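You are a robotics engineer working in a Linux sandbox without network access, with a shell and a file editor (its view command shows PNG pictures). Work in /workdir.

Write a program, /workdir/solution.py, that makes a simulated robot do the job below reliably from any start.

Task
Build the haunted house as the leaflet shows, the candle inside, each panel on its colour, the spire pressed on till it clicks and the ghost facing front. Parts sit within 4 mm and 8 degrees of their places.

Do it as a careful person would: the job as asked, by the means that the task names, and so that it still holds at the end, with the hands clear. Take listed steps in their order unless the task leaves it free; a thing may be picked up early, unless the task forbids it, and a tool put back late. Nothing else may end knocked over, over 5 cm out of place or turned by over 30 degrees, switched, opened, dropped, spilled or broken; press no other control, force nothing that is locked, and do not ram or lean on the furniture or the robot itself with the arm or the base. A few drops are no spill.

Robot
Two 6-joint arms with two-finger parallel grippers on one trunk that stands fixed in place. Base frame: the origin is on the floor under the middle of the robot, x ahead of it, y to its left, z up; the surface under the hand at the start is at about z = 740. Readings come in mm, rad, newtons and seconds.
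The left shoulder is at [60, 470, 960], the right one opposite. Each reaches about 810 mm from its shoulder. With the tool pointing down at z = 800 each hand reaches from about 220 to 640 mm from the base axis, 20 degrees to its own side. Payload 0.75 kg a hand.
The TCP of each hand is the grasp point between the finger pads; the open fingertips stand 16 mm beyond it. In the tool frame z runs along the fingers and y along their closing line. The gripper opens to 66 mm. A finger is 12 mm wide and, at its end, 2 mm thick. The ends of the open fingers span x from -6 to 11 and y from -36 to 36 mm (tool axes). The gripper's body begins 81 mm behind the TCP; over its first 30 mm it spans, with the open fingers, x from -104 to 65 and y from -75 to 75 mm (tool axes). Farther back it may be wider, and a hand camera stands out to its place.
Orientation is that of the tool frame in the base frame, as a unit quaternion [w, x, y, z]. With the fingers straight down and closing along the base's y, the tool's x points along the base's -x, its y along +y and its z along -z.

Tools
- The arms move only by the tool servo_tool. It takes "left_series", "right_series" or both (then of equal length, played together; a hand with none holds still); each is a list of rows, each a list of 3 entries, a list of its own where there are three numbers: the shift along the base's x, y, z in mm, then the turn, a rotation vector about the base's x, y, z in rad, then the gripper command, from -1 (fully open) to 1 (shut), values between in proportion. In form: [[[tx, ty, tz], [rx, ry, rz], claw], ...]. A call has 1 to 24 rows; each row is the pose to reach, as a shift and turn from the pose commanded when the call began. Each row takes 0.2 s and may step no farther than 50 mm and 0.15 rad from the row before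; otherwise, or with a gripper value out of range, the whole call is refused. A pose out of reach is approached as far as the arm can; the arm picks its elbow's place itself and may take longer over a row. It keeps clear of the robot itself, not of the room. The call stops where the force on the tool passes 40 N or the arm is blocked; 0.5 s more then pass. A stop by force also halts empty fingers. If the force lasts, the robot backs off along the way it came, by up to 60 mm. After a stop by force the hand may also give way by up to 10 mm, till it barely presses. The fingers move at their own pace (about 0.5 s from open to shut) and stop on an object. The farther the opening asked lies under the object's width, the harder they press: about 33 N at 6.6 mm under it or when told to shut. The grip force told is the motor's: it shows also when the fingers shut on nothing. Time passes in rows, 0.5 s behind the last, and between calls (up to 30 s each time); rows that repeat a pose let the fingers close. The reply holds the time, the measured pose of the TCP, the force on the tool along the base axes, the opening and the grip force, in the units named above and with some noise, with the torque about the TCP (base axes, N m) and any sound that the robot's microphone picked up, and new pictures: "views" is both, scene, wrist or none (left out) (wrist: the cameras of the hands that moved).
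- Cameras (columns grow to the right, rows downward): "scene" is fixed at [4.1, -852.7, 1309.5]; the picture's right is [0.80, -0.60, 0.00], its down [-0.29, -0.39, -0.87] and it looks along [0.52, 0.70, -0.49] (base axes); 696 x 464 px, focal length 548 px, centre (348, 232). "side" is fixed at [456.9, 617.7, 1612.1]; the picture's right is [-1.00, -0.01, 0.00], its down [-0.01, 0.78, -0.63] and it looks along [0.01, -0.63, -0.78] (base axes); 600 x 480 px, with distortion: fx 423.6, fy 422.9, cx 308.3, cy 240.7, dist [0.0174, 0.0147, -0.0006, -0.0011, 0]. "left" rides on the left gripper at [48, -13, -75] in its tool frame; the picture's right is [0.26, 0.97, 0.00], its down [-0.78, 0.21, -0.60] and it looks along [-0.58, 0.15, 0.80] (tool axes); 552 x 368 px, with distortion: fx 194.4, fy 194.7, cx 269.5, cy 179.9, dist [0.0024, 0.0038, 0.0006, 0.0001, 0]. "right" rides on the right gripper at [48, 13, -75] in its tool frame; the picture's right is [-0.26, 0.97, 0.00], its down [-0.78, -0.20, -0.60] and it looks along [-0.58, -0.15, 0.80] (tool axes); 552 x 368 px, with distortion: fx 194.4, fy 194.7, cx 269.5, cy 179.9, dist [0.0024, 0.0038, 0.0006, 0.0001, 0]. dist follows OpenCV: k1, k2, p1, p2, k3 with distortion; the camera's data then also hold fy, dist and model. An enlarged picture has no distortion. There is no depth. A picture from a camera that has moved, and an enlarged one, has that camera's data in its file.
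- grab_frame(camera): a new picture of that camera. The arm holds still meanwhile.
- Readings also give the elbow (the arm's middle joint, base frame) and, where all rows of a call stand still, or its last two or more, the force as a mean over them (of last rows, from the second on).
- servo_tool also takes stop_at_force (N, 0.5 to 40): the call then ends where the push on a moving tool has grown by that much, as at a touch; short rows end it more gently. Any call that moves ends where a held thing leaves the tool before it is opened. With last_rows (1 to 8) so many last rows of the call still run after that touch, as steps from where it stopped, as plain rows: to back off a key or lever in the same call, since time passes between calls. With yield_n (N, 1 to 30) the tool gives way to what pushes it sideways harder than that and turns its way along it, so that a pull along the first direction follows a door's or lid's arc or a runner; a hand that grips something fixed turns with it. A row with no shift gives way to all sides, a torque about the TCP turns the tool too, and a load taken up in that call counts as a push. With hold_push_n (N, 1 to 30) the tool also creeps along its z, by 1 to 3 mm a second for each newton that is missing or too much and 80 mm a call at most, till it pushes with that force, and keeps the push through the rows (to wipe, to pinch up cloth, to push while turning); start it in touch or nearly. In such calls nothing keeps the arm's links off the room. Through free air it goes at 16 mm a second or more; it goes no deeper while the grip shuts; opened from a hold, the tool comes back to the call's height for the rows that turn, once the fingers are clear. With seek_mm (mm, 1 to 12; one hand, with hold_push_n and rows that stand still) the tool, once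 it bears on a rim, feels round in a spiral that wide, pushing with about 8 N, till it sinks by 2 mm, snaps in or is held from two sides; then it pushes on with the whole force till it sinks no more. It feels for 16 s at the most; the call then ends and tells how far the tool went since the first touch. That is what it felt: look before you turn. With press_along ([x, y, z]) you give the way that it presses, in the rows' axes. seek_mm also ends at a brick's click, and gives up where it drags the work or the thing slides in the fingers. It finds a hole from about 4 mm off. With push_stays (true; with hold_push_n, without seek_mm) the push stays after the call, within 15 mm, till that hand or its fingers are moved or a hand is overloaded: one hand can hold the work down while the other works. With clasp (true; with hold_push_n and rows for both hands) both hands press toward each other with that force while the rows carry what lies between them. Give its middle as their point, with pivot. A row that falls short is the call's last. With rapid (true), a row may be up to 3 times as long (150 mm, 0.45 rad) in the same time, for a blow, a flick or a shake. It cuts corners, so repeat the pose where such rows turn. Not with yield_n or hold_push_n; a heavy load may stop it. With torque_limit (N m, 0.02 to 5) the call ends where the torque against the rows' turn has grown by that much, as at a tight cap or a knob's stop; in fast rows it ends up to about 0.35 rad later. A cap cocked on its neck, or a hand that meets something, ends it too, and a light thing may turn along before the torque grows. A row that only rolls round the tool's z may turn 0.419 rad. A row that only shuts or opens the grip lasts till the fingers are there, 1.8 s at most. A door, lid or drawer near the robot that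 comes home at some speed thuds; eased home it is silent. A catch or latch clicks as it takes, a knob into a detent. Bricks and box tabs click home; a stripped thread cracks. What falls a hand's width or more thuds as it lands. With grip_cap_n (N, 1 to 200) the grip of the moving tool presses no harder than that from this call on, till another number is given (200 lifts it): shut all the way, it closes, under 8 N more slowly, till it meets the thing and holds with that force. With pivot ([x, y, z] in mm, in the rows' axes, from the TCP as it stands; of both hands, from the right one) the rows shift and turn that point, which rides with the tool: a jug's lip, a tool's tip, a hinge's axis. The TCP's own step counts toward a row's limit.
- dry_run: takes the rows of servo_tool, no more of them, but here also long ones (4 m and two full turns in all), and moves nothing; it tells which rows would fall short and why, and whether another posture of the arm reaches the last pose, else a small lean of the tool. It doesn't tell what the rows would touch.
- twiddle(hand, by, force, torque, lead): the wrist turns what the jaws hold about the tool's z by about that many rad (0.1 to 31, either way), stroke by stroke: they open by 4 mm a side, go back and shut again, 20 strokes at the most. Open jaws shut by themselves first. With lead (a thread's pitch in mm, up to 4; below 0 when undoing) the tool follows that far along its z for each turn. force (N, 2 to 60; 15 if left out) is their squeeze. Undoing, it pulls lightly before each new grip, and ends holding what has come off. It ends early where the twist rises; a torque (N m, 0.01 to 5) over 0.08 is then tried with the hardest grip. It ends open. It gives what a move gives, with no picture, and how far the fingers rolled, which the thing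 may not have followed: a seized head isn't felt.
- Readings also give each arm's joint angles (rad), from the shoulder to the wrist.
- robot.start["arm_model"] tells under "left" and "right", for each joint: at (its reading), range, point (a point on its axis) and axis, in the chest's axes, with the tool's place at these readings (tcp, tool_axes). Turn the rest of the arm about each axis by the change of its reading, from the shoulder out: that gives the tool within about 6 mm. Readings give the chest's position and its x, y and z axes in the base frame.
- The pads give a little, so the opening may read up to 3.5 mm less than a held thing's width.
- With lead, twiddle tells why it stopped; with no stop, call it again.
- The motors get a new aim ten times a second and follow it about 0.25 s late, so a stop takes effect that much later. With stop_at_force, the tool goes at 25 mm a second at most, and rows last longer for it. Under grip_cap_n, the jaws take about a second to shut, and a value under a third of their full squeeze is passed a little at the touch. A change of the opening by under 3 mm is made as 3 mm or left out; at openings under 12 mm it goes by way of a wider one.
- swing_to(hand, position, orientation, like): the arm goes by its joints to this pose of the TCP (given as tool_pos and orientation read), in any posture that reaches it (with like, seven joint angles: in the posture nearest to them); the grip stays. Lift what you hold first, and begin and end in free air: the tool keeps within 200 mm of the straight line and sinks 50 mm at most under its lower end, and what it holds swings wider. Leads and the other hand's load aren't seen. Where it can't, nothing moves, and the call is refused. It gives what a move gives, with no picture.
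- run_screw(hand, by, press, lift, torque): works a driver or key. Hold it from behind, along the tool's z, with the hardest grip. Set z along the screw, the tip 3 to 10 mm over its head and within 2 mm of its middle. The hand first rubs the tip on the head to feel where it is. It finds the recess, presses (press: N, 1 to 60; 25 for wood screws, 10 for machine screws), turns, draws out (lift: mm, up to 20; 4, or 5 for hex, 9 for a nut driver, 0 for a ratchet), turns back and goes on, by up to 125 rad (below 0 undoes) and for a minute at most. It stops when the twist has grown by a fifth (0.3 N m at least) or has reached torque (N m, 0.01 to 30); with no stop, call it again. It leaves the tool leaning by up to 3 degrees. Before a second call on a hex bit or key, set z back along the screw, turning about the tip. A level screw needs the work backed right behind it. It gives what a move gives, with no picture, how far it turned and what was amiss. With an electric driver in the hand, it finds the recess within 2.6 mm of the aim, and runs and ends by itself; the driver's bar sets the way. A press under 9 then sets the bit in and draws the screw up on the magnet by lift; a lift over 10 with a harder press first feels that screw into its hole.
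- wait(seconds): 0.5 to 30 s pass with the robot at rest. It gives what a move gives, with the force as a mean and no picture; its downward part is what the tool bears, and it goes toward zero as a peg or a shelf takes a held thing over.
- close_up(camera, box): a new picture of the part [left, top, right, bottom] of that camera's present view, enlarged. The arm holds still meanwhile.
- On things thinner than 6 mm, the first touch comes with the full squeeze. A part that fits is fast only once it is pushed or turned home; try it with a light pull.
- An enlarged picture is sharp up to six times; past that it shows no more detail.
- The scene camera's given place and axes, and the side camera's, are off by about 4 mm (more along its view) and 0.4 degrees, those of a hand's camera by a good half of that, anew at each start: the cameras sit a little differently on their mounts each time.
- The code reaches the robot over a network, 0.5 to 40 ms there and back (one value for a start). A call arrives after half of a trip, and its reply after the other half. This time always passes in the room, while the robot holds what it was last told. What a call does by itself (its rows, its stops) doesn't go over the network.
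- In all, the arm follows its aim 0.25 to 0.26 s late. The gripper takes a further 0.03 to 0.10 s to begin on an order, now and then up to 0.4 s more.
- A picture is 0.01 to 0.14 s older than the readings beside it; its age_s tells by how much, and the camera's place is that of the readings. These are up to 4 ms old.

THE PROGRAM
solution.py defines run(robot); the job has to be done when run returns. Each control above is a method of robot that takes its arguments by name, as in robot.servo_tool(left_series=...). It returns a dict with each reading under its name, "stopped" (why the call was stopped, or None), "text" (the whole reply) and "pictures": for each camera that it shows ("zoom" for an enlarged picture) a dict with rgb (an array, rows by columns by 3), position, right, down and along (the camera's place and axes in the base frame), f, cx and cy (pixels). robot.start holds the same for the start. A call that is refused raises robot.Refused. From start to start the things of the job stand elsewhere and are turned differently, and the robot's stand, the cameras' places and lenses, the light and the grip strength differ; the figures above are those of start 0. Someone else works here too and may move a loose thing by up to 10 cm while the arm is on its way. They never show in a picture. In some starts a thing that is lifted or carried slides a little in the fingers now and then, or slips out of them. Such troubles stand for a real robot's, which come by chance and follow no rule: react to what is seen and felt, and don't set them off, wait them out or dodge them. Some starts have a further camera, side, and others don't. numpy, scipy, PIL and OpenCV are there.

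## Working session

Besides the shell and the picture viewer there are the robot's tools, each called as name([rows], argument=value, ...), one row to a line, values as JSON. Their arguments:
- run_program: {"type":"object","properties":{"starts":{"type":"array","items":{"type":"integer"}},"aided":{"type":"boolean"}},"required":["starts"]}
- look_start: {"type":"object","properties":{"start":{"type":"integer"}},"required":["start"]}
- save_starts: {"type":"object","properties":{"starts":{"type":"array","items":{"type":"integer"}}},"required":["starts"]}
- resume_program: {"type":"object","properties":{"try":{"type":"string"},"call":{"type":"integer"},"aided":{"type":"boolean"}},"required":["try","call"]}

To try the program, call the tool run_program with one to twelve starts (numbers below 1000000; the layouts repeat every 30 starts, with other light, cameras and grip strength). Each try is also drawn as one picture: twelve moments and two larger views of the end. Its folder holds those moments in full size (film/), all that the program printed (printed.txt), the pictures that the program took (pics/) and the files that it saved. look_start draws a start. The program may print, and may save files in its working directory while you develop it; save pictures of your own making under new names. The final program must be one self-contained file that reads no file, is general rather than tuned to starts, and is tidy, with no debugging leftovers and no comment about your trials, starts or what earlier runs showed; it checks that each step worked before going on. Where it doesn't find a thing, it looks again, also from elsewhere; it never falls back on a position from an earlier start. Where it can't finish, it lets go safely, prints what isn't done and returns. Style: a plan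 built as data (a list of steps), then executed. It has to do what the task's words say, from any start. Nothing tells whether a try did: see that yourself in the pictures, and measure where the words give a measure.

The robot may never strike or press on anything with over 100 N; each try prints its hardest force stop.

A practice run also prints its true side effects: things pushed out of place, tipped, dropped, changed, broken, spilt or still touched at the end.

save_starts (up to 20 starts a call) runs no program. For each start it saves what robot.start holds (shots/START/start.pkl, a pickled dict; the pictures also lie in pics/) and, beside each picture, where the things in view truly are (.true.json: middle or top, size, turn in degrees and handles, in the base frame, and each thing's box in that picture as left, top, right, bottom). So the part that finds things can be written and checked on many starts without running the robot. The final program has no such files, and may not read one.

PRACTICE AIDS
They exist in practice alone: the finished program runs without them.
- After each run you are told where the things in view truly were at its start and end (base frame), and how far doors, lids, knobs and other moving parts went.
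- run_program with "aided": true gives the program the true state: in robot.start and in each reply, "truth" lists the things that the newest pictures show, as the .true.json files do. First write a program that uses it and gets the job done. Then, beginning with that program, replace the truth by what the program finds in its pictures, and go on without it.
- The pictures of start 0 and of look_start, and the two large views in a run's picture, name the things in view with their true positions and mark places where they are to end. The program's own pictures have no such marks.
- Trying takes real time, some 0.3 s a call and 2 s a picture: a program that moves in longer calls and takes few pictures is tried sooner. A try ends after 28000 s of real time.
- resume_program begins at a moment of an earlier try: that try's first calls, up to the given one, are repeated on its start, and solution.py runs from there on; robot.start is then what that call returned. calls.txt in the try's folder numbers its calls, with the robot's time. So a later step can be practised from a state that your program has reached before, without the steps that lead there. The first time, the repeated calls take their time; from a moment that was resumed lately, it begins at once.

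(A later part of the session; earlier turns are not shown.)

```bash
cd /workdir; cat src/i_handle.py
```

```text
# ---------------------------------------------------------------- handling

GRIPPED = np.array([1.0, 0.7, 1.0, 1.5 * DEG, 2 * DEG, 1.5 * DEG])
SLID = np.array([1.0, 0.15, 1.0, 0.4 * DEG, 2 * DEG, 0.4 * DEG])
SET_DOWN, WOBBLED = spread(1.5, 1.5, 1.5, 2), spread(0.8, 0.05, 0.3, 0.4)


def backed(T, distance):
    return T @ pose((0, 0, -distance))


def frame_of(holder):
    return np.eye(4) if holder is None else holder.pose


def has_slid(arm):
    slide = to_twist(pose(-PAD) @ arm.held.local @ inverse(arm.grip) @ pose(PAD))
    return norm(slide[:3]) > 6 or abs(slide[4]) > 6 * DEG


class Handler:
    """Picks things up, passes them on and puts them down, and watches how that goes."""

    def __init__(self, scene, mover, finder):
        self.scene, self.mover, self.finder = scene, mover, finder
        self.vantages = {thing: [] for thing in scene.things.values()}

    # looking

    def look_at(self, arm, thing, doubt, scales=(1, 4, 10)):
        """Measures a thing and what it rides on; True if it is there."""
        picture = self.scene.picture(arm, around(landmarks(thing), 40))
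        if support(thing) is not thing:
            self.finder.track(picture, support(thing), NUDGED, (1, 4))
        return self.finder.track(picture, thing, doubt, scales)

    def expect(self, arm, thing, doubt):
        if not self.look_at(arm, thing, doubt):
            raise Lost(thing)

    def look_in_hand(self, arm, doubt=SLID):
        """Measures the held thing; unless it shows where it was gripped, the other hand looks from the side."""
        thing, other, across = arm.held, self.scene.other(arm), arm.pose[:3, 1]
        if not self.finder.track(self.scene.picture(arm), thing, doubt) or has_slid(arm):
            if self.mover.watch(other, landmarks(thing), 220, slope=25, bias=lambda sights: -3 * (sights @ across) ** 2):
                self.look_at(other, thing, doubt)
        self.check_grip(arm)

    def check_grip(self, arm):
        """Calls for a new route if the held thing has slid far in the fingers."""
        if has_slid(arm):
            arm.grip = arm.held.local
            raise Trouble(f'the {arm.held.name} has slid in the fingers')

    def post_observer(self, arm, points, stages):
        """Brings the other hand to where it sees these points from the side, clear of the arm's coming poses."""
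        other = self.scene.other(arm)
        coming = [limb for T in stages for limb in self.mover.laden(arm, arm.posture(T))]
        sight = unit((points.mean(0) - (stages[0] @ arm.eye)[:3, 3]) * [1, 1, 0])
        if not self.mover.watch(other, points, 230, slope=35, bias=lambda sights: 1.5 * (sights @ sight) ** 2,
                                obstacles=coming, unlike=self.vantages[arm.held]):
            self.mover.park(other)
        self.vantages[arm.held].append(other.q)

    # taking

    def reach(self, arm, thing, grasp):
        """Brings the open hand round a thing, looking at it on the way there."""
        def goal(distance):
            return backed(thing.pose @ grasp.pose, distance)

        in_air = thing.holder in self.scene.arms
        doubt = SLID if in_air else NUDGED if thing.holder is None else WOBBLED
        arm.fingers(grasp.width + GAPE)
        space = self.mover.space_for(arm)
        for distance in (110, 75, STANDOFF):
            q = arm.posture(goal(distance))
            if np.isfinite(arm.chain.strain(q)) and space.clearance(arm.body(q), 20) >= 20:
                break
        self.mover.travel(arm, q, alone=in_air)
        if distance > STANDOFF:
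            self.expect(arm, thing, doubt)
            arm.glide(goal(STANDOFF), 14)
        self.expect(arm, thing, doubt)
        miss = np.zeros(3)
        for tolerance in (2.5, 3.5, 4.5) if thing.model.turns > 1 else (2.2, 2.8, 3.5):
            arm.glide(goal(22), 7)
            self.expect(arm, thing, doubt / 4)
            for distance in (10, 0):
                arm.glide(pose(np.clip(miss / 3, -2, 2)) @ goal(distance), 5)
            L('reach miss', (inverse(arm.pose) @ goal(0))[:3, 3], gap(arm.pose, goal(0))[3:] / DEG)
            miss = apply(goal(0), PAD) - apply(arm.pose, PAD)
            if norm(miss) < tolerance:
                return
            arm.glide(goal(STANDOFF), 10)
        raise Trouble(f'the fingers do not get round the {thing.name}')

    def grip(self, arm, thing, grasp):
        """Shuts the fingers, which centre the thing and square it to their pads."""
        off = to_twist(pose(-PAD) @ inverse(arm.pose) @ thing.pose @ grasp.pose @ pose(PAD)) * [1, 0, 1, 0, 1, 0]
        arm.fingers(0, 5)
        L('grip', arm.opening, off * [1, 1, 1, 57, 57, 57])
        if not max(grasp.width - 5.5, 1.5) < arm.opening < grasp.width + 1.5:
            raise Lost(thing)
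        thing.put(arm, pose(PAD) @ from_twist(off) @ pose(-PAD) @ inverse(grasp.pose), GRIPPED)
        arm.held, arm.held_width, arm.grip = thing, arm.opening, thing.local

    def seize(self, thing, hold):
        """Gets a grip on a thing, or else draws the open hand back."""
        arm = hold.arm
        thing.count_as(hold.start)
        if thing.holder not in self.scene.arms:
            self.mover.make_way(arm, [arm.posture(backed(thing.pose @ hold.grasp.pose, d)) for d in (0, STANDOFF, 110)])
        try:
            self.reach(arm, thing, hold.grasp)
            self.grip(arm, thing, hold.grasp)
        except Trouble:
            if norm(arm.pose[:3, 3] - (thing.pose @ hold.grasp.pose)[:3, 3]) < STANDOFF - 10:
                self.withdraw(arm, hold.grasp.width + GAPE)
            raise

    def take(self, thing, hold):
        """Lifts a thing, or leaves it where it is if it sticks."""
        arm, thing.home = hold.arm, (thing.holder, thing.local)
        self.seize(thing, hold)
        start = arm.pose
        arm.glide(raised(start, LIFT), 5, free=False)
        L('lifted', gap(start, arm.pose)[:3], arm.force)
        if arm.pose[2, 3] < start[2, 3] + LIFT - 8:
            arm.glide(start, 5, free=False)
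            thing.put(*thing.home, SET_DOWN)
            self.let_go(arm)
            raise Lost(thing)
        self.look_in_hand(arm)

    def withdraw(self, arm, opening):
        arm.fingers(opening, 4)
        for distance in (STANDOFF, STANDOFF / 2):
            path = arm.line(backed(arm.pose, distance), 8)
            if path:
                arm.follow(path)
                break

    def let_go(self, arm):
        """Takes the load off the arm, opens the fingers and draws them back."""
        arm.held = None
        arm.follow([arm.q], free=False)
        self.withdraw(arm, arm.held_width + 2 + GAPE)

    def pass_on(self, thing, first, second):
        giver, taker = first.arm, second.arm
        meeting = giver.posture(first.end @ inverse(thing.local))
        self.mover.make_way(giver, [meeting])
        self.mover.travel(giver, meeting)
        self.look_in_hand(giver)
        self.seize(thing, Hold(taker, second.grasp, thing.pose @ inverse(first.end) @ second.start, second.end))
        self.let_go(giver)
        self.look_in_hand(taker, SLID / 4)

    # putting

    def look_at_seat(self, arm, marks, points):
        """Measures the held thing, and the things that mark its seat, with both cameras."""
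        thing, seen = arm.held, set()
        for viewer in (self.scene.other(arm), arm):
            picture = self.scene.picture(viewer, None if viewer is arm else around(points, 45))
            for target in marks + [thing]:
                doubt = SLID if target is thing else NUDGED if target is marks[0] else NUDGED / 3
                if self.finder.track(picture, target, doubt * (target not in seen), (1, 4, 10) if target is thing else (1, 4)):
                    seen.add(target)
        if marks and not seen.intersection(marks):
            raise Lost(marks[0])
        if thing not in seen:
            raise Trouble(f'the {thing.name} does not show in the hand')
        self.check_grip(arm)

    def lower(self, arm, host, spot, entry):
        """Puts the held thing down on a spot, given in the host's frame; it enters there by some depth."""
        thing = arm.held
        foot = np.array([0, 0, thing.model.low[2]])

        def seat():
            return frame_of(host) @ spot

        def goal(height):
            return raised(seat(), height) @ inverse(thing.local)

        marks = [part for part in self.scene.family(host) if part is host
                 or Space([(part.pose, part.model)], 0).clearance([(seat(), thing.model)], 2) < 2] if host else []
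        points = np.r_[landmarks(thing, raised(seat(), entry + 5)),
                       apply(seat(), foot + entry * UP) + 14 * np.r_[np.eye(3)[:2], -np.eye(3)[:2]]]
        self.post_observer(arm, points, [goal(entry + 5), goal(entry + HOVER + 20), goal(0), backed(goal(0), STANDOFF)])
        self.mover.travel(arm, arm.posture(goal(entry + HOVER)))
        self.look_at_seat(arm, marks, points)
        miss = np.zeros(3)
        for tolerance in np.linspace(1.1, 1.9, 5) + 2 * (entry == 0):
            aim = pose(np.clip(miss / 5, -1, 1) * [1, 1, 0])
            for height in (16, 10, 6, 3):
                arm.glide(aim @ goal(entry + height), 3.5)
                if height == 10:
                    self.look_at_seat(arm, marks, points)
                miss = apply(seat(), foot) - apply(thing.pose, foot)
                L('miss', height, miss + entry * UP, gap(thing.pose, seat())[3:] / DEG)
            if norm(miss[:2]) < tolerance and self.descend(arm, goal, entry) and self.is_down(arm, seat()):
                return
            arm.glide(raised(arm.pose, (goal(entry + HOVER) - arm.pose)[2, 3]), 6, free=False)
        raise Trouble(f'the {thing.name} does not go in')

    def descend(self, arm, goal, entry):
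        """Goes down in stages while the thing follows; True if it got all the way."""
        for height in [*np.arange(entry - 10, 6, -16), 0]:
            arm.glide(goal(height), 3.5, free=False)
            for push in (3, 6, 10):
                L('   at', height, 'left', gap(goal(height), arm.pose)[:3], arm.force)
                if arm.pose[2, 3] - goal(height)[2, 3] < (3.5 if height else 0.2 * push + arm.held.model.snap):
                    break
                arm.glide(goal(height - 1), 3.5, free=False, push=-push * UP)
            if arm.pose[2, 3] - goal(height)[2, 3] > (5 if height else 4 + arm.held.model.snap):
                return False
        return True

    def is_down(self, arm, seat):
        """Whether the held thing has gone down with the hand, rather than caught and slid in the fingers."""
        thing = arm.held
        self.look_at(self.scene.other(arm), thing, SLID)
        L('is down', gap(seat, thing.pose) * [1, 1, 1, 57, 57, 57])
        return thing.pose[2, 3] - seat[2, 3] < 4.5 + thing.model.snap and thing.pose[:3, 2] @ seat[:3, 2] > np.cos(6 * DEG)

    def press(self, arm):
        """Presses the held thing down until it clicks."""
        for push in range(12, 28, 3):
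            if not arm.clicked:
                arm.follow([arm.q], free=False, push=-push * UP, rest=3)
                L('press', push, arm.pose[:3, 3], arm.force, arm.clicked)
        return arm.clicked

    def press_again(self, thing, hold):
        host, spot, hold.arm.clicked = thing.holder, thing.local, False
        self.seize(thing, hold)
        thing.fast = self.press(hold.arm)
        self.leave(hold.arm, host, spot)

    def put(self, arm, host, spot, entry):
        thing, arm.clicked = arm.held, False
        self.lower(arm, host, spot, entry)
        thing.fast = bool(entry and thing.model.snap) and self.press(arm)
        self.leave(arm, host, spot)

    def leave(self, arm, host, spot):
        """Lets go of the held thing, and sees whether it stays on its spot."""
        thing = arm.held
        thing.put(host, spot, SET_DOWN)
        self.let_go(arm)
        if not self.look_at(self.scene.other(arm), thing, SET_DOWN, (0, 2, 5)):
            raise Lost(thing)
        self.look_at(arm, thing, STILL)

    def lay_down(self, arm):
        """Lets go of the held thing just above a free part of the table."""
        thing, space = arm.held, self.mover.space_for(arm)
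        others = Space([(other.pose, other.model) for other in self.scene.present([thing])], 0)
        for x, y, tilt in itertools.product(range(int(self.scene.front) + 130, 600, 40), range(150, 560, 40), (0, 0.6)):
            tool = pose((x, arm.flank * y, 0), tool_axes(0, tilt))
            tool = raised(tool, TABLE_Z + 3 - apply(tool @ thing.local, thing.model.corners)[:, 2].min())
            q = arm.posture(tool)
            if (np.isfinite(arm.chain.strain(q)) and others.clearance([(tool @ thing.local, thing.model)], 40) >= 40
                    and space.clearance(arm.body(q), 5) >= 5 and self.mover.go(arm, q)):
                thing.hand_to(None, SET_DOWN)
                thing.missed = True
                return self.let_go(arm)
        raise Trouble(f'there is no room to put the {thing.name} down')

    def tow(self, host, handle, hold, move):
        """Slides a host by a part that sits in it."""
        arm, seat = hold.arm, handle.local
        self.mover.park(self.scene.other(arm))
        self.seize(handle, hold)
        start, shift = handle.pose, (move @ handle.pose - handle.pose)[:3, 3]
        try:
            arm.glide(towing(handle, move) @ arm.pose, 6, free=False, push=6 * unit(shift) - 2 * UP, rest=3)
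        finally:
            done = (handle.pose - start)[:3, 3] * [1, 1, 0]
            turn = yaw_of(move) * norm(done) / norm(shift)
            host.put(None, flat_pose(*(start[:3, 3] + done), turn) @ pose(-start[:3, 3]) @ host.pose, spread(4, 0.3, 0.2, 4))
            handle.put(host, seat, SET_DOWN / 2)
            L('towed', shift, done, turn / DEG, arm.force)
            self.let_go(arm)
```

```bash
cd /workdir; cat src/b_models.py
```

```text
# ---------------------------------------------------------------- the kit

TABLE_Z, BOARD_Z, LAWN_Z = 740.0, 760.0, 772.0
TABLE = (185, 176, 145)
LAWN, HOLE, STONE, WOOD = (112, 121, 82), (32, 33, 23), (192, 185, 162), (192, 161, 110)
ORANGE, GREEN, YELLOW, PURPLE = (232, 133, 48), (125, 185, 78), (238, 203, 55), (155, 106, 175)
BLACK, SLATE, BARK, WHITE = (62, 59, 55), (86, 79, 86), (106, 82, 64), (215, 210, 190)
GOLD, RIND, WAX, FLAME = (223, 174, 70), (235, 115, 42), (226, 220, 189), (255, 205, 90)


@dataclass(eq=False)
class Model:
    """A thing's shape, with z up from the plane that it sits on when it is in its place."""
    solids: list
    turns: int = 1          # in how many turns about z it looks the same; 0 if it is round
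    entry: float = 0.0      # how far it goes down from the first touch until it sits
    grasps: list = ()       # more of them follow from its turns
    leans: tuple = (0,)     # by how many degrees about its x it is tipped when it rests on a flat top
    stands: bool = False    # whether it can be set down on the way
    bother: float = 3.5     # what it costs to change hands or grasps on the way
    snap: float = 0.0       # how much of its way down it has to be pressed

    def __post_init__(self):
        self.corners = np.concatenate([solid.corners for solid in self.solids])
        self.low, self.high = self.corners.min(0), self.corners.max(0)
        self.middle = (self.low + self.high) / 2
        self.radius = np.linalg.norm(self.corners - self.middle, axis=1).max()

    def cloud(self):
        cloud = np.concatenate([skin(self.solids, 7)[0]] + [solid.ridges(3.5) for solid in self.solids])
        return cloud[np.unique(np.round(cloud / 3), axis=0, return_index=True)[1]]

    def rests(self):
        """Its poses at rest on the plane z = 0, with its middle over the origin."""
        turned = [pose(R=rot_x(lean * DEG)) @ pose(-self.middle) for lean in self.leans]
        return [raised(T, -apply(T, self.corners)[:, 2].min()) for T in turned]

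    def alike(self, T, if_round=18):
        """The poses in which it looks as it does in this one."""
        count = self.turns or if_round
        return np.array([T @ flat_pose(0, 0, 0, 2 * np.pi * k / count) for k in range(count)])


@dataclass(eq=False)
class Grasp:
    pose: np.ndarray        # of the tool, in the thing's frame
    width: float
    cost: float


def grasps(spots, width, tilts=range(-70, 71, 10), headings=(0,), cost=0.0, short=0.0):
    """Grasps with the pads on these spots (x, z), or some mm short; the fingers close level and across the heading."""
    found = []
    for (x, z), heading, tilt in itertools.product(spots, headings, tilts):
        R = tool_axes(heading * DEG, tilt * DEG)
        found.append(Grasp(pose(np.array([x, 0, z]) - R @ (PAD + short * UP), R), width, cost + 0.3 * (tilt < -5)))
    return found


PAD = np.array([2.5, 0.0, 7.0])


def tenon(length, width, depth, colour, chamfer=2.0):
    return loft([(-depth, length - 2 * chamfer, width - 2 * chamfer), (3 - depth, length, width), (0, length, width)], colour)


def holes(size, places, z=0.0):
    return [block(size, z - 1, z + 0.02, HOLE, at) for at in places]


def base_model():
    solids = [block((280, 220), -32, 0, LAWN), lathe([(-1, 19.8), (0.02, 19.8)], (57, 61, 42), (0, 40), sides=32),
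              lathe([(0, 3), (7, 3), (11, 1.5)], (173, 150, 100), (-50, -56), sides=12, sharp=False)]
    solids += holes((12.8, 12.8), [(-50, -10), (50, -10), (-50, 90), (50, 90), (106, -25.6)])
    solids += holes((20.8, 6.8), [(-108, 40)]) + holes((56.8, 6.8), [(-85, -95), (85, -95)])
    solids += [block((76, 10), -1, 0.3, ORANGE, (0, -10)), block((76, 10), -1, 0.3, GREEN, (0, 90)),
               block((10, 76), -1, 0.3, YELLOW, (-50, 40)), block((10, 76), -1, 0.3, PURPLE, (50, 40))]
    solids += [lathe([(-1, 11), (0.3, 11)], STONE, at, squash=8.5 / 11)
               for at in ((3, -34.5), (-3, -55.5), (3, -76.5), (-3, -97.5))]
    return Model(solids)


def candle_model():
    return Model([lathe([(0, 17), (2, 19), (34.5, 19), (36, 17.5)], WAX, sides=32),
                  lathe([(36, 2.1), (42, 4.2), (50, 2.4), (55, 0.4)], FLAME, sides=12)],
                 0, 14, grasps([(0, 28)], 38), stands=True)


def post_model():
    return Model([block((20, 20), 0, 100, BLACK), tenon(12, 12, 13, BLACK),
                  lathe([(100, 4), (106, 4), (113, 1.9)], BLACK, sides=16)],
                 4, 13, grasps([(0, 76)], 20) + grasps([(0, 88)], 20, cost=0.6)
                 + grasps([(0, 55)], 20, (-70, -55, -40, 40, 55, 70), cost=0.6, short=5), (0, 90), bother=6)


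def panel_model(colour):
    return Model([loft([(0, 85, 2), (3, 89, 4), (99, 89, 4)], colour)],
                 2, 100, grasps([(0, 83)], 4) + grasps([(-16, 85), (16, 85)], 4, cost=0.2) + grasps([(-35, 85), (35, 85)], 4, cost=1), bother=8)


def ceiling_model():
    solids = [block((130, 130), 0, 6, WOOD), loft([(6, 16, 16), (63, 16, 16), (69, 10.2, 10.2)], WOOD),
              lathe([(69, 3.9), (83, 3.9), (88, 2)], WOOD, sides=16)]
    solids += [lathe([(5, 5), (6.02, 5)], (95, 80, 60), (x, y), sides=16) for x in (-50, 50) for y in (-50, 50)]
    return Model(solids, 4, 13, grasps([(0, 42)], 16), bother=15)


def roof_model():
    return Model([loft([(0, 148, 148), (46, 32, 32)], SLATE), block((32, 32), 46, 70, BLACK)] + holes((16.8, 16.8), [(0, 0)], 70),
                 4, 82, grasps([(0, 59)], 32), bother=15)


def spire_model():
    return Model([lathe([(0, 11.7), (14.5, 12), (18, 9.5), (22.5, 3.7)], GOLD), lathe([(22.5, 3.7), (40, 1.2)], GOLD, sides=12)],
                 0, 13, grasps([(0, 15.5)], 24), stands=True, snap=4)


def pumpkin_model():
    body = [(0, 12), (1.5, 15), (7, 18.7), (13, 20.3), (20, 20.3), (27, 18.7), (31.5, 15), (32.6, 11)]
    return Model([lathe(body, RIND), lathe([(32.6, 2.9), (40, 2)], (60, 65, 35), sides=8)],
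                 0, 12, grasps([(0, 17)], 41) + grasps([(0, 19)], 41, cost=2, short=7), stands=True)


FACE = np.array([(-4.5, -13.5, 39.3), (4.5, -13.5, 39.3), (0, -14.4, 29.2)])


def ghost_model(faced):
    """With its face, its wavy hem and its square foot, or round while it is not known where the face is."""
    solids = [lathe([(12, 15.2), (35, 14), (42, 13.2), (48, 11.2), (52.5, 6.6), (54.3, 2.5)], WHITE)]
    if faced:
        fold = np.r_[lathe([(0, 16.1), (14, 15)]).corners, [(17.9, 0, 0), (-17.9, 0, 0)]]
        solids += [Solid(fold @ rot_z(k * np.pi / 4), WHITE) for k in range(4)] + [block((12, 12), -12, 0, WHITE, sharp=False)]
        solids += [Solid(apply(pose(at, rot_x(np.pi / 2)), lathe([(-0.4, r), (0.4, r)], sides=12).corners), HOLE)
                   for at, r in zip(FACE, (1.9, 1.9, 2.3))]
    else:
        solids += [lathe([(0, 17), (14, 15)], WHITE, sharp=False), lathe([(-12, 5), (0, 7)], WHITE, sides=12, sharp=False)]
    headings = range(0, 360, 15) if faced else (0,)
    return Model(solids, int(faced), 12, grasps([(0, 30)], 28, range(-105, 106, 15), headings, short=3), (0, 97), stands=True, bother=5)


def tree_model():
    outlines = [[(-15.8, 0), (15.8, 0), (7, 20.5), (-7, 20.5)], [(-7, 20.5), (7, 20.5), (4.3, 80), (-4.3, 80)],
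                [(-4.3, 80), (4.3, 80), (0, 115)]]
    for branch in ([(5.9, 44.5), (18.6, 52), (26.7, 71.5), (5.4, 55)], [(4.8, 69.5), (14.5, 76.5), (20.3, 96), (4.3, 80)]):
        outlines += [branch, [(-x, z) for x, z in branch]]
    return Model([slab(outline, 6, BARK) for outline in outlines] + [tenon(20, 6, 13, BARK, 1.5)], 2, 13,
                 grasps([(0, 52), (0, 75)], 6) + grasps([(-11, 84), (11, 84)], 6, cost=0.5)
                 + grasps([(0, 30)], 6, (-60, -50, -40, 40, 50, 60, 70), cost=0.3)
                 + grasps([(0, 31)], 13, (-70, -60, 60, 70, 80), (90,), cost=1, short=2))


def fence_model():
    solids = [block((80, 6), 0, 4.5, WHITE), block((80, 6), 20.5, 25.5, WHITE), tenon(56, 6, 13, WHITE, 1.5)]
    solids += [loft([(0, 8.2, 5.8), (33.7, 8.2, 5.8), (40, 0.4, 5.8)], WHITE, (x, 0)) for x in (np.arange(6) - 2.5) * 14.05]
    return Model(solids, 2, 13, grasps([(0, 23)], 6) + grasps([(-28, 23), (28, 23)], 6, cost=0.9))


def post_rack_model():
    return Model([block((230, 120), -20, 0, WOOD, (0, -35))] + holes((12.8, 12.8), [(x, 0) for x in (-87, -29, 29, 87)] + [(57, -67)]))


def panel_rack_model():
    return Model([block((248, 190), -20, 0, WOOD)] + holes((89.8, 4.8), [(-62, y) for y in (-72, -24, 24, 72)])
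                 + holes((56.8, 6.8), [(62, -72), (62, 0)]) + holes((20.8, 6.8), [(62, 72)]))


def kit():
    post, fence = post_model(), fence_model()
    return {'base': base_model(), 'post rack': post_rack_model(), 'panel rack': panel_rack_model(),
            'post 1': post, 'post 2': post, 'post 3': post, 'post 4': post, 'fence 1': fence, 'fence 2': fence,
            'yellow panel': panel_model(YELLOW), 'green panel': panel_model(GREEN),
            'orange panel': panel_model(ORANGE), 'purple panel': panel_model(PURPLE),
            'roof': roof_model(), 'ceiling': ceiling_model(), 'tree': tree_model(), 'spire': spire_model(),
            'pumpkin': pumpkin_model(), 'candle': candle_model(), 'ghost': ghost_model(False)}


RACKED = {
    'post rack': {**{f'post {k + 1}': (58 * k - 87, 0, 0) for k in range(4)}, 'spire': (-56, -68, 0)},
    'panel rack': {'purple panel': (-62, -72, -14), 'green panel': (-62, -24, -14), 'orange panel': (-62, 24, -14),
                   'yellow panel': (-62, 72, -14), 'fence 1': (62, -72, 0), 'fence 2': (62, 0, 0), 'tree': (62, 72, 0)}}
SPARE_HOLE = (57, -67, 0)


@functools.lru_cache(None)
def fingers_model(opening):
    sections = ((17, (-3, 8.5), 2), (-42, (-25, 30), 22), (-77, (-20, 24), 25))
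    return Model([Solid([(x, side * (opening / 2 + y), z) for z, xs, thickness in sections for x in xs for y in (0, thickness)])
                  for side in (-1, 1)])


@functools.lru_cache(None)
def hand_model(opening):
    boxes = [((-23, 16), (-76, 76), (-77, -96)), ((38, 66), (-26, 26), (-64, -91)),
             ((-105, -25), (-24, 24), (-93, -136)), ((-33, 33), (-33, 33), (-96, -230))]
    return Model(fingers_model(opening).solids + [Solid(list(itertools.product(*box))) for box in boxes])


FOREARM = Model([block((60, 60), 0, 300)])
```

```bash
cd /workdir; cat src/c_world.py
```

```text
# ---------------------------------------------------------------- what is known

class Belief:
    """One Kalman filter over the errors of all arms and things."""

    def __init__(self):
        self.cover = np.zeros((0, 0))
        self.members = []

    def enrol(self, member, deviations):
        n, k = len(self.cover), len(deviations)
        self.cover = np.pad(self.cover, (0, k))
        member.span = np.arange(n, n + k)
        self.members.append(member)
        self.loosen(member.span, np.diag(np.square(deviations)))

    def fade(self, span, keep):
        self.cover[span, :] *= keep
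        self.cover[:, span] *= keep

    def transform(self, span, A):
        self.cover[span, :] = A @ self.cover[span, :]
        self.cover[:, span] = self.cover[:, span] @ A.T

    def loosen(self, span, cover):
        self.cover[np.ix_(span, span)] += cover

    def correct(self, H, measured, information, noise):
        """Takes in a measured twist H x, known with this information and this further noise."""
        S = H @ self.cover @ H.T + noise
        weight = np.linalg.solve(np.eye(6) + information @ S, information)
        lever = self.cover @ H.T
        step = lever @ weight @ measured
        self.cover = self.cover - lever @ weight @ lever.T
        self.cover = (self.cover + self.cover.T) / 2 + np.diag((0.03 * step) ** 2)
        for member in self.members:
            member.absorb(step[member.span])


class Thing:
    """A rigid thing, posed relative to its holder: the room (None), another thing or an arm."""

    def __init__(self, belief, name, model):
        self.belief, self.name, self.model = belief, name, model
        self.holder, self.local, self.placed = None, np.eye(4), False
        self.home, self.missed, self.fast = None, False, False
        belief.enrol(self, np.zeros(6))

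    @property
    def pose(self):
        return self.local if self.holder is None else self.holder.pose @ self.local

    @property
    def found(self):
        return self.placed and (not isinstance(self.holder, Thing) or self.holder.found)

    def put(self, holder, local, deviations):
        self.holder, self.local, self.placed = holder, local, True
        self.belief.fade(self.span, 0)
        self.loosen(deviations)

    def loosen(self, deviations):
        """Adds doubt about its pose, given in its holder's axes; in a hand it turns about the pads."""
        A = adjoint(inverse(self.local) @ pose(PAD if isinstance(self.holder, Arm) else self.local[:3, 3]))
        self.belief.loosen(self.span, A @ np.diag(np.square(deviations)) @ A.T)

    def hand_to(self, holder, deviations):
        self.put(holder, self.pose if holder is None else inverse(holder.pose) @ self.pose, deviations)

    def count_as(self, T):
        """Takes the one of its alike poses that is nearest to T for its pose."""
        turn = min(self.model.alike(np.eye(4)), key=lambda turn: norm(gap(self.pose @ turn, T)[3:]))
        self.local = self.local @ turn
        self.belief.transform(self.span, adjoint(inverse(turn)))

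    def absorb(self, step):
        self.local = self.local @ from_twist(step)

    def jacobian(self):
        """How the filter's errors move this thing, as twists in the base frame."""
        J = np.zeros((6, len(self.belief.cover))) if self.holder is None else self.holder.jacobian()
        J[:, self.span] = adjoint(self.pose)
        return J


# ---------------------------------------------------------------- the arms

class Chain:
    """An arm's nominal kinematics: waist, shoulder, elbow, forearm roll, wrist pitch and roll."""

    def __init__(self, model, chest):
        real = [0, 1, 3, 4, 5, 6]
        points, at = np.array(model['point']), np.array(model['at'])[real]
        self.limits = np.array(model['range'])[real]
        self.shoulder = points[1] + chest
        self.sign = np.sign(model['axis'][0][2])
        self.upper = (rot_z(self.sign * at[0]) @ rot_y(at[1])).T @ (points[3] - points[1]) * [1, 0, 1]
        self.lean = np.arctan2(self.upper[0], self.upper[2])
        self.fore = norm(points[5] - points[3])
        self.hand = norm(np.array(model['tcp']) - points[5])

    def links(self, q):
        """The tool's pose, a point on each joint's axis with the axis, and the forearm's pose."""
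        s = self.sign
        A = rot_z(s * q[0])
        elbow = self.shoulder + A @ rot_y(q[1]) @ self.upper
        B = A @ rot_y(q[1] + q[2])
        wrist = elbow + B[:, 2] * self.fore
        C = B @ rot_z(s * q[3])
        R = C @ rot_y(q[4]) @ rot_z(s * q[5])
        return (pose(wrist + R[:, 2] * self.hand, R),
                np.array([self.shoulder, self.shoulder, elbow, wrist, wrist, wrist]),
                np.array([s * UP, A[:, 1], A[:, 1], s * B[:, 2], C[:, 1], s * R[:, 2]]), pose(elbow, C))

    def forward(self, q):
        return self.links(q)[0]

    def jacobian(self, q, point):
        """The shift of a point that rides with the tool, and the tool's turn, for each joint."""
        _, pivots, axes, _ = self.links(q)
        return np.c_[np.cross(axes, point - pivots), axes].T

    def angles(self, T):
        """The joint angles for tool poses, with the elbow up and the wrist bent forward."""
        w = T[..., :3, 3] - T[..., :3, 2] * self.hand - self.shoulder
        upper, s = norm(self.upper), self.sign
        bend = np.arccos(np.clip(((w * w).sum(-1) - upper ** 2 - self.fore ** 2) / (2 * upper * self.fore), -1, 1))
        heading = np.arctan2(w[..., 1], w[..., 0])
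        pitch = (np.arctan2(np.hypot(w[..., 0], w[..., 1]), w[..., 2])
                 - np.arctan2(self.fore * np.sin(bend), upper + self.fore * np.cos(bend)))
        ch, sh, cp, sp = (f(a)[..., None] for a in (heading, pitch + bend) for f in (np.cos, np.sin))
        ahead = ch * T[..., 0, :3] + sh * T[..., 1, :3]
        x, y, z = cp * ahead - sp * T[..., 2, :3], ch * T[..., 1, :3] - sh * T[..., 0, :3], sp * ahead + cp * T[..., 2, :3]
        return np.stack([s * heading, pitch - self.lean, bend + self.lean, s * np.arctan2(y[..., 2], x[..., 2]),
                         np.arccos(np.clip(z[..., 2], -1, 1)), s * np.arctan2(z[..., 1], -z[..., 0])], -1)

    def strain(self, q):
        """How awkward postures are: stretched, near a singular wrist or twisted; inf beyond the limits."""
        bend, pitch = q[..., 2] - self.lean, q[..., 4]
        allowed = ((q > self.limits[:, 0] + 0.1) & (q < self.limits[:, 1] - [0.1, 0.06, 0.1, 0.1, 0.1, 0.1])).all(-1)
        allowed &= (bend > 0.2) & (pitch > 0.22) & (pitch < 1.85 + 0.4 * np.cos(q[..., 5]))
        cost = sum((np.maximum(short, 0) / size) ** 2 for short, size in ((0.8 - bend, 0.3), (0.55 - bend, 0.12), (0.7 - pitch, 0.3)))
        return np.where(allowed, cost + 0.08 * q[..., 3] ** 2 + 0.04 * q[..., 5] ** 2, np.inf)

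    def within(self, q):
        """The nearest posture that is not stretched, singular or at a limit."""
        low, high = self.limits.T + [[0.08], [-0.05]]
        low[2], low[4], high[4] = self.lean + 0.15, 0.2, 1.9 + 0.4 * np.cos(q[5])
        return np.clip(q, low, high)

    def weight(self, q):
        """Roughly the torque of the arm's own weight on each joint, in N m."""
        T, pivots, axes, _ = self.links(q)
        shoulder, elbow, wrist = pivots[1:4]
        masses = [(0.8, shoulder + 0.7 * (elbow - shoulder), 2), (0.73, elbow + 0.63 * (wrist - elbow), 4),
                  (0.9, apply(T, (-5, 0, -120)), 6)]
        torque = np.zeros(6)
        for mass, centre, joints in masses:
            arm = centre - pivots[:joints]
            torque[:joints] += 9.81e-3 * mass * (arm[:, 0] * axes[:joints, 1] - arm[:, 1] * axes[:joints, 0])
        return torque


class Arm:
    """One arm: its readings, what it truly does, and moves that make up for its joints' friction."""

    ZERO, SAG, SLACK, STAND, MOUNT = (slice(k, k + 6) for k in range(0, 30, 6))
    SLACK_SIZE = np.array([1.2, 0.8, 0.8, 1.5, 1.5, 2.0]) * 1e-3
    STIFFNESS = np.array([210.0, 220.0, 300.0, 68.0, 70.0, 25.0])

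    def __init__(self, robot, belief, side):
        self.robot, self.belief, self.side = robot, belief, side
        start = robot.start
        model = start['arm_model'][side]
        self.chain = Chain(model, np.array(start['chest position']))
        self.flank = np.sign(self.chain.shoulder[1])
        self.errors = np.zeros(30)
        belief.enrol(self, np.r_[np.array([1.2, 0.6, 0.6, 3, 3, 3]) * DEG, 0, 5e-4, 1e-3, 5e-3, 5e-3, 5e-3,
                                 self.SLACK_SIZE, spread(4, 3, 0.3, 0), spread(1.8, 1.8, 0.25, 0.25)])
        self.lens = start['pictures'][side]
        self.read(start)
        self.q = np.array(model['at'])[[0, 1, 3, 4, 5, 6]]
        self.mount = inverse(self.chain.forward(self.q)) @ camera_pose(self.lens)
        self.command = self.chain.forward(self.q)
        self.in_step = False
        self.claw, self.stopped, self.clicked = -1.0, None, False
        self.held, self.held_width, self.grip = None, 0.0, None
        self.balance = np.zeros(3)

    # what it truly does

    def read(self, reply):
        side = self.side
        self.opening, self.grip_force = reply[side + '_opening'], reply[side + '_grip_force']
        self.force = np.array(reply.get(side + '_mean force', reply[side + '_ft_force']))
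        self.q = np.array(reply[side + '_joint angles'])[[0, 1, 3, 4, 5, 6]]
        self.refine(pose(reply[side + '_tool_pos'],
                         Rotation.from_quat(np.roll(reply[side + '_orientation'], -1)).as_matrix()), 1e-3)

    def refine(self, T, angle_noise):
        """Sharpens the rounded joint readings by the tool pose that was read with them."""
        scale = np.r_[[1 / 0.1] * 3, [1 / angle_noise] * 3]
        J = self.chain.jacobian(self.q, T[:3, 3]) * scale[:, None]
        miss = gap(self.chain.forward(self.q), T) * scale
        self.q = self.q + np.linalg.solve(J.T @ J + np.eye(6) / 1e-3 ** 2, J.T @ miss)

    def true_angles(self, q):
        e = self.errors
        return q + e[self.ZERO] + e[self.SLACK] + e[self.SAG] * self.chain.weight(q)

    def stand(self):
        return pose(self.chain.shoulder) @ from_twist(self.errors[self.STAND]) @ pose(-self.chain.shoulder)

    def pose_at(self, q):
        return self.stand() @ self.chain.forward(self.true_angles(q))

    @property
    def pose(self):
        return self.pose_at(self.q)

    def body(self, q, opening=None):
        """The posed models of the hand and the forearm at these readings."""
        hand, _, _, forearm = self.chain.links(self.true_angles(q))
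        stand = self.stand()
        return [(stand @ hand, hand_model(round(self.opening if opening is None else opening))), (stand @ forearm, FOREARM)]

    @property
    def eye(self):
        """The camera's true pose in the tool frame."""
        return self.mount @ from_twist(self.errors[self.MOUNT])

    def absorb(self, step):
        self.errors += step

    def jacobian(self, of_camera=False):
        J = np.zeros((6, len(self.belief.cover)))
        joints = self.chain.jacobian(self.true_angles(self.q), np.zeros(3))
        J[:, self.span] = np.c_[joints, joints * self.chain.weight(self.q), joints, adjoint(pose(self.chain.shoulder)),
                                adjoint(self.pose @ self.eye) * of_camera]
        return J

    def posture(self, T):
        """The readings at which the tool truly has this pose."""
        angles = self.chain.angles(inverse(self.stand()) @ T)
        return 2 * angles - self.true_angles(angles)

    def postures(self, poses):
        """Roughly the readings for many tool poses."""
        return self.chain.angles(inverse(self.stand()) @ poses) - self.errors[self.ZERO]

    def strain(self, poses):
        return self.chain.strain(self.postures(poses))

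    def forearm_at(self, T):
        return self.chain.links(self.chain.angles(T))[3], FOREARM

    # moving

    def band(self, q):
        """How far each joint reads off its command while it rises (row 0) and falls (row 1)."""
        w = self.chain.weight(q)
        return 1e-3 * np.array([[-2.5, -3.2 + 1.1 * w[1], -0.5, -3 + 8 * w[3], -4.7 + 8 * w[4], -3],
                                [2.5, 5.7 + 4.9 * w[1], 13.5, 2.3 + 8 * w[3], 3.4 + 8 * w[4], 2.6]])

    def lag(self):
        """How far each joint reads off its command now."""
        J = self.chain.jacobian(self.q, self.command[:3, 3])
        scale = np.r_[1, 1, 1, 200, 200, 200]
        lag = np.zeros(6)
        for _ in range(3):
            miss = gap(self.command, self.chain.forward(self.q - lag)) * scale
            lag += np.linalg.solve((J.T * scale ** 2) @ J + 25 * np.eye(6), (J.T * scale) @ miss)
        return lag

    def moved(self, reply):
        before = self.q
        self.read(reply)
        keep = np.exp(-np.abs(self.q - before).max() / 0.15) * 0.9
        span = self.span[self.SLACK]
        self.errors[self.SLACK] *= keep
        self.belief.fade(span, keep)
        self.belief.loosen(span, np.diag(self.SLACK_SIZE ** 2 * (1 - keep ** 2)))
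        self.stopped = reply['stopped']
        self.clicked |= any(sound in reply['text'] for sound in ('snap', 'click'))
        if self.stopped:
            self.command, self.in_step = self.chain.forward(self.q), False
        if self.held and self.opening < self.held_width - 2.2:
            thing, self.held = self.held, None
            thing.hand_to(None, np.zeros(6))
            thing.placed = False
            raise Trouble(f'the {thing.name} slipped out')

    def get_in_step(self):
        """Rows count from the commanded pose, which a stop leaves unknown; a swing on the spot sets it anew."""
        T = self.chain.forward(self.q - self.band(self.q).mean(0))
        try:
            reply = self.robot.swing_to(hand=self.side, position=T[:3, 3].tolist(), like=np.insert(self.q, 2, 0).tolist(),
                                        orientation=np.roll(Rotation.from_matrix(T[:3, :3]).as_quat(), 1).tolist())
        except self.robot.Refused:
            return
        self.command, self.in_step = T, True
        self.moved(reply)

    def play(self, commands, claws=None, **options):
        """Sends commanded tool poses as rows; False if the robot stopped them."""
        claws = [self.claw] * len(commands) if claws is None else claws
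        rows, last = [], self.command
        for T, claw in zip(commands, claws):
            x = gap(last, T)
            parts = int(max(norm(x[:3]) / 48, norm(x[3:]) / 0.14)) + 1
            rows += [(between(last, T, (k + 1) / parts), claw) for k in range(parts)]
            last = T
        for first in range(0, len(rows), 20):
            series = [[*np.reshape(gap(self.command, T), (2, 3)).tolist(), float(claw)] for T, claw in rows[first:first + 20]]
            reply = self.robot.servo_tool(**{self.side + '_series': series}, **options)
            self.command, self.claw = rows[first:first + 20][-1]
            self.moved(reply)
            if self.stopped:
                return False
        return True

    def follow(self, path, free=True, push=np.zeros(3), rest=1):
        """Leads the joints through these readings, each one ahead by its friction and by a push."""
        lag = self.lag()
        if not self.in_step:
            band = self.band(self.q)
            lag = np.clip(lag, band[0], band[1]) if free else lag
            self.command = self.chain.forward(self.q - lag)
        path = np.array([self.q] + list(path))
        ways, commands = np.zeros(6), []
        for k in range(1, len(path)):
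            ahead = path[min(k + 2, len(path) - 1)] - path[k - 1]
            ways = np.where(np.abs(ahead) > 6e-4, np.sign(ahead), ways)
            band = self.band(path[k])
            wanted = np.where(ways > 0, band[0], np.where(ways < 0, band[1], np.clip(lag, band[0], band[1])))
            if k == 1 and np.abs(wanted - lag).max() > 8e-3:
                commands.append(self.chain.forward(path[0] - lag - 0.9 * (wanted - lag)))
            lag = wanted
            give = self.chain.jacobian(path[k], self.chain.forward(path[k])[:3, 3])[:3].T @ push / 1e3 / self.STIFFNESS
            commands.append(self.chain.forward(path[k] - lag + give))
        done = self.play(commands + commands[-1:] * rest)
        if free and np.abs(self.q - path[-1]).max() > 0.03:
            self.in_step = False
        return done

    def line(self, goal, step, start=None):
        """Readings along the straight line to a true pose, or None where it can't be followed."""
        q = self.q if start is None else start
        origin = self.pose_at(q)
        x = gap(origin, goal)
        count = int(max(norm(x[:3]), norm(x[3:]) * 250) / step) + 1
        path = []
        for k in range(count):
            last, q = q, self.posture(between(origin, goal, (k + 1) / count))
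            if q[2] < self.chain.lean + 0.05 or np.abs(q - last).max() > 0.5:
                return None
            path.append(q)
        return path

    def glide(self, goal, step=12.0, **options):
        path = self.line(goal, step)
        if path is None:
            raise Trouble(f'the {self.side} arm cannot follow its line')
        return self.follow(path, **options)

    def fingers(self, opening, rows=2):
        claw = float(np.clip(1 - opening / 33, -1, 1))
        self.play([self.command] * rows, [claw] * rows)
```

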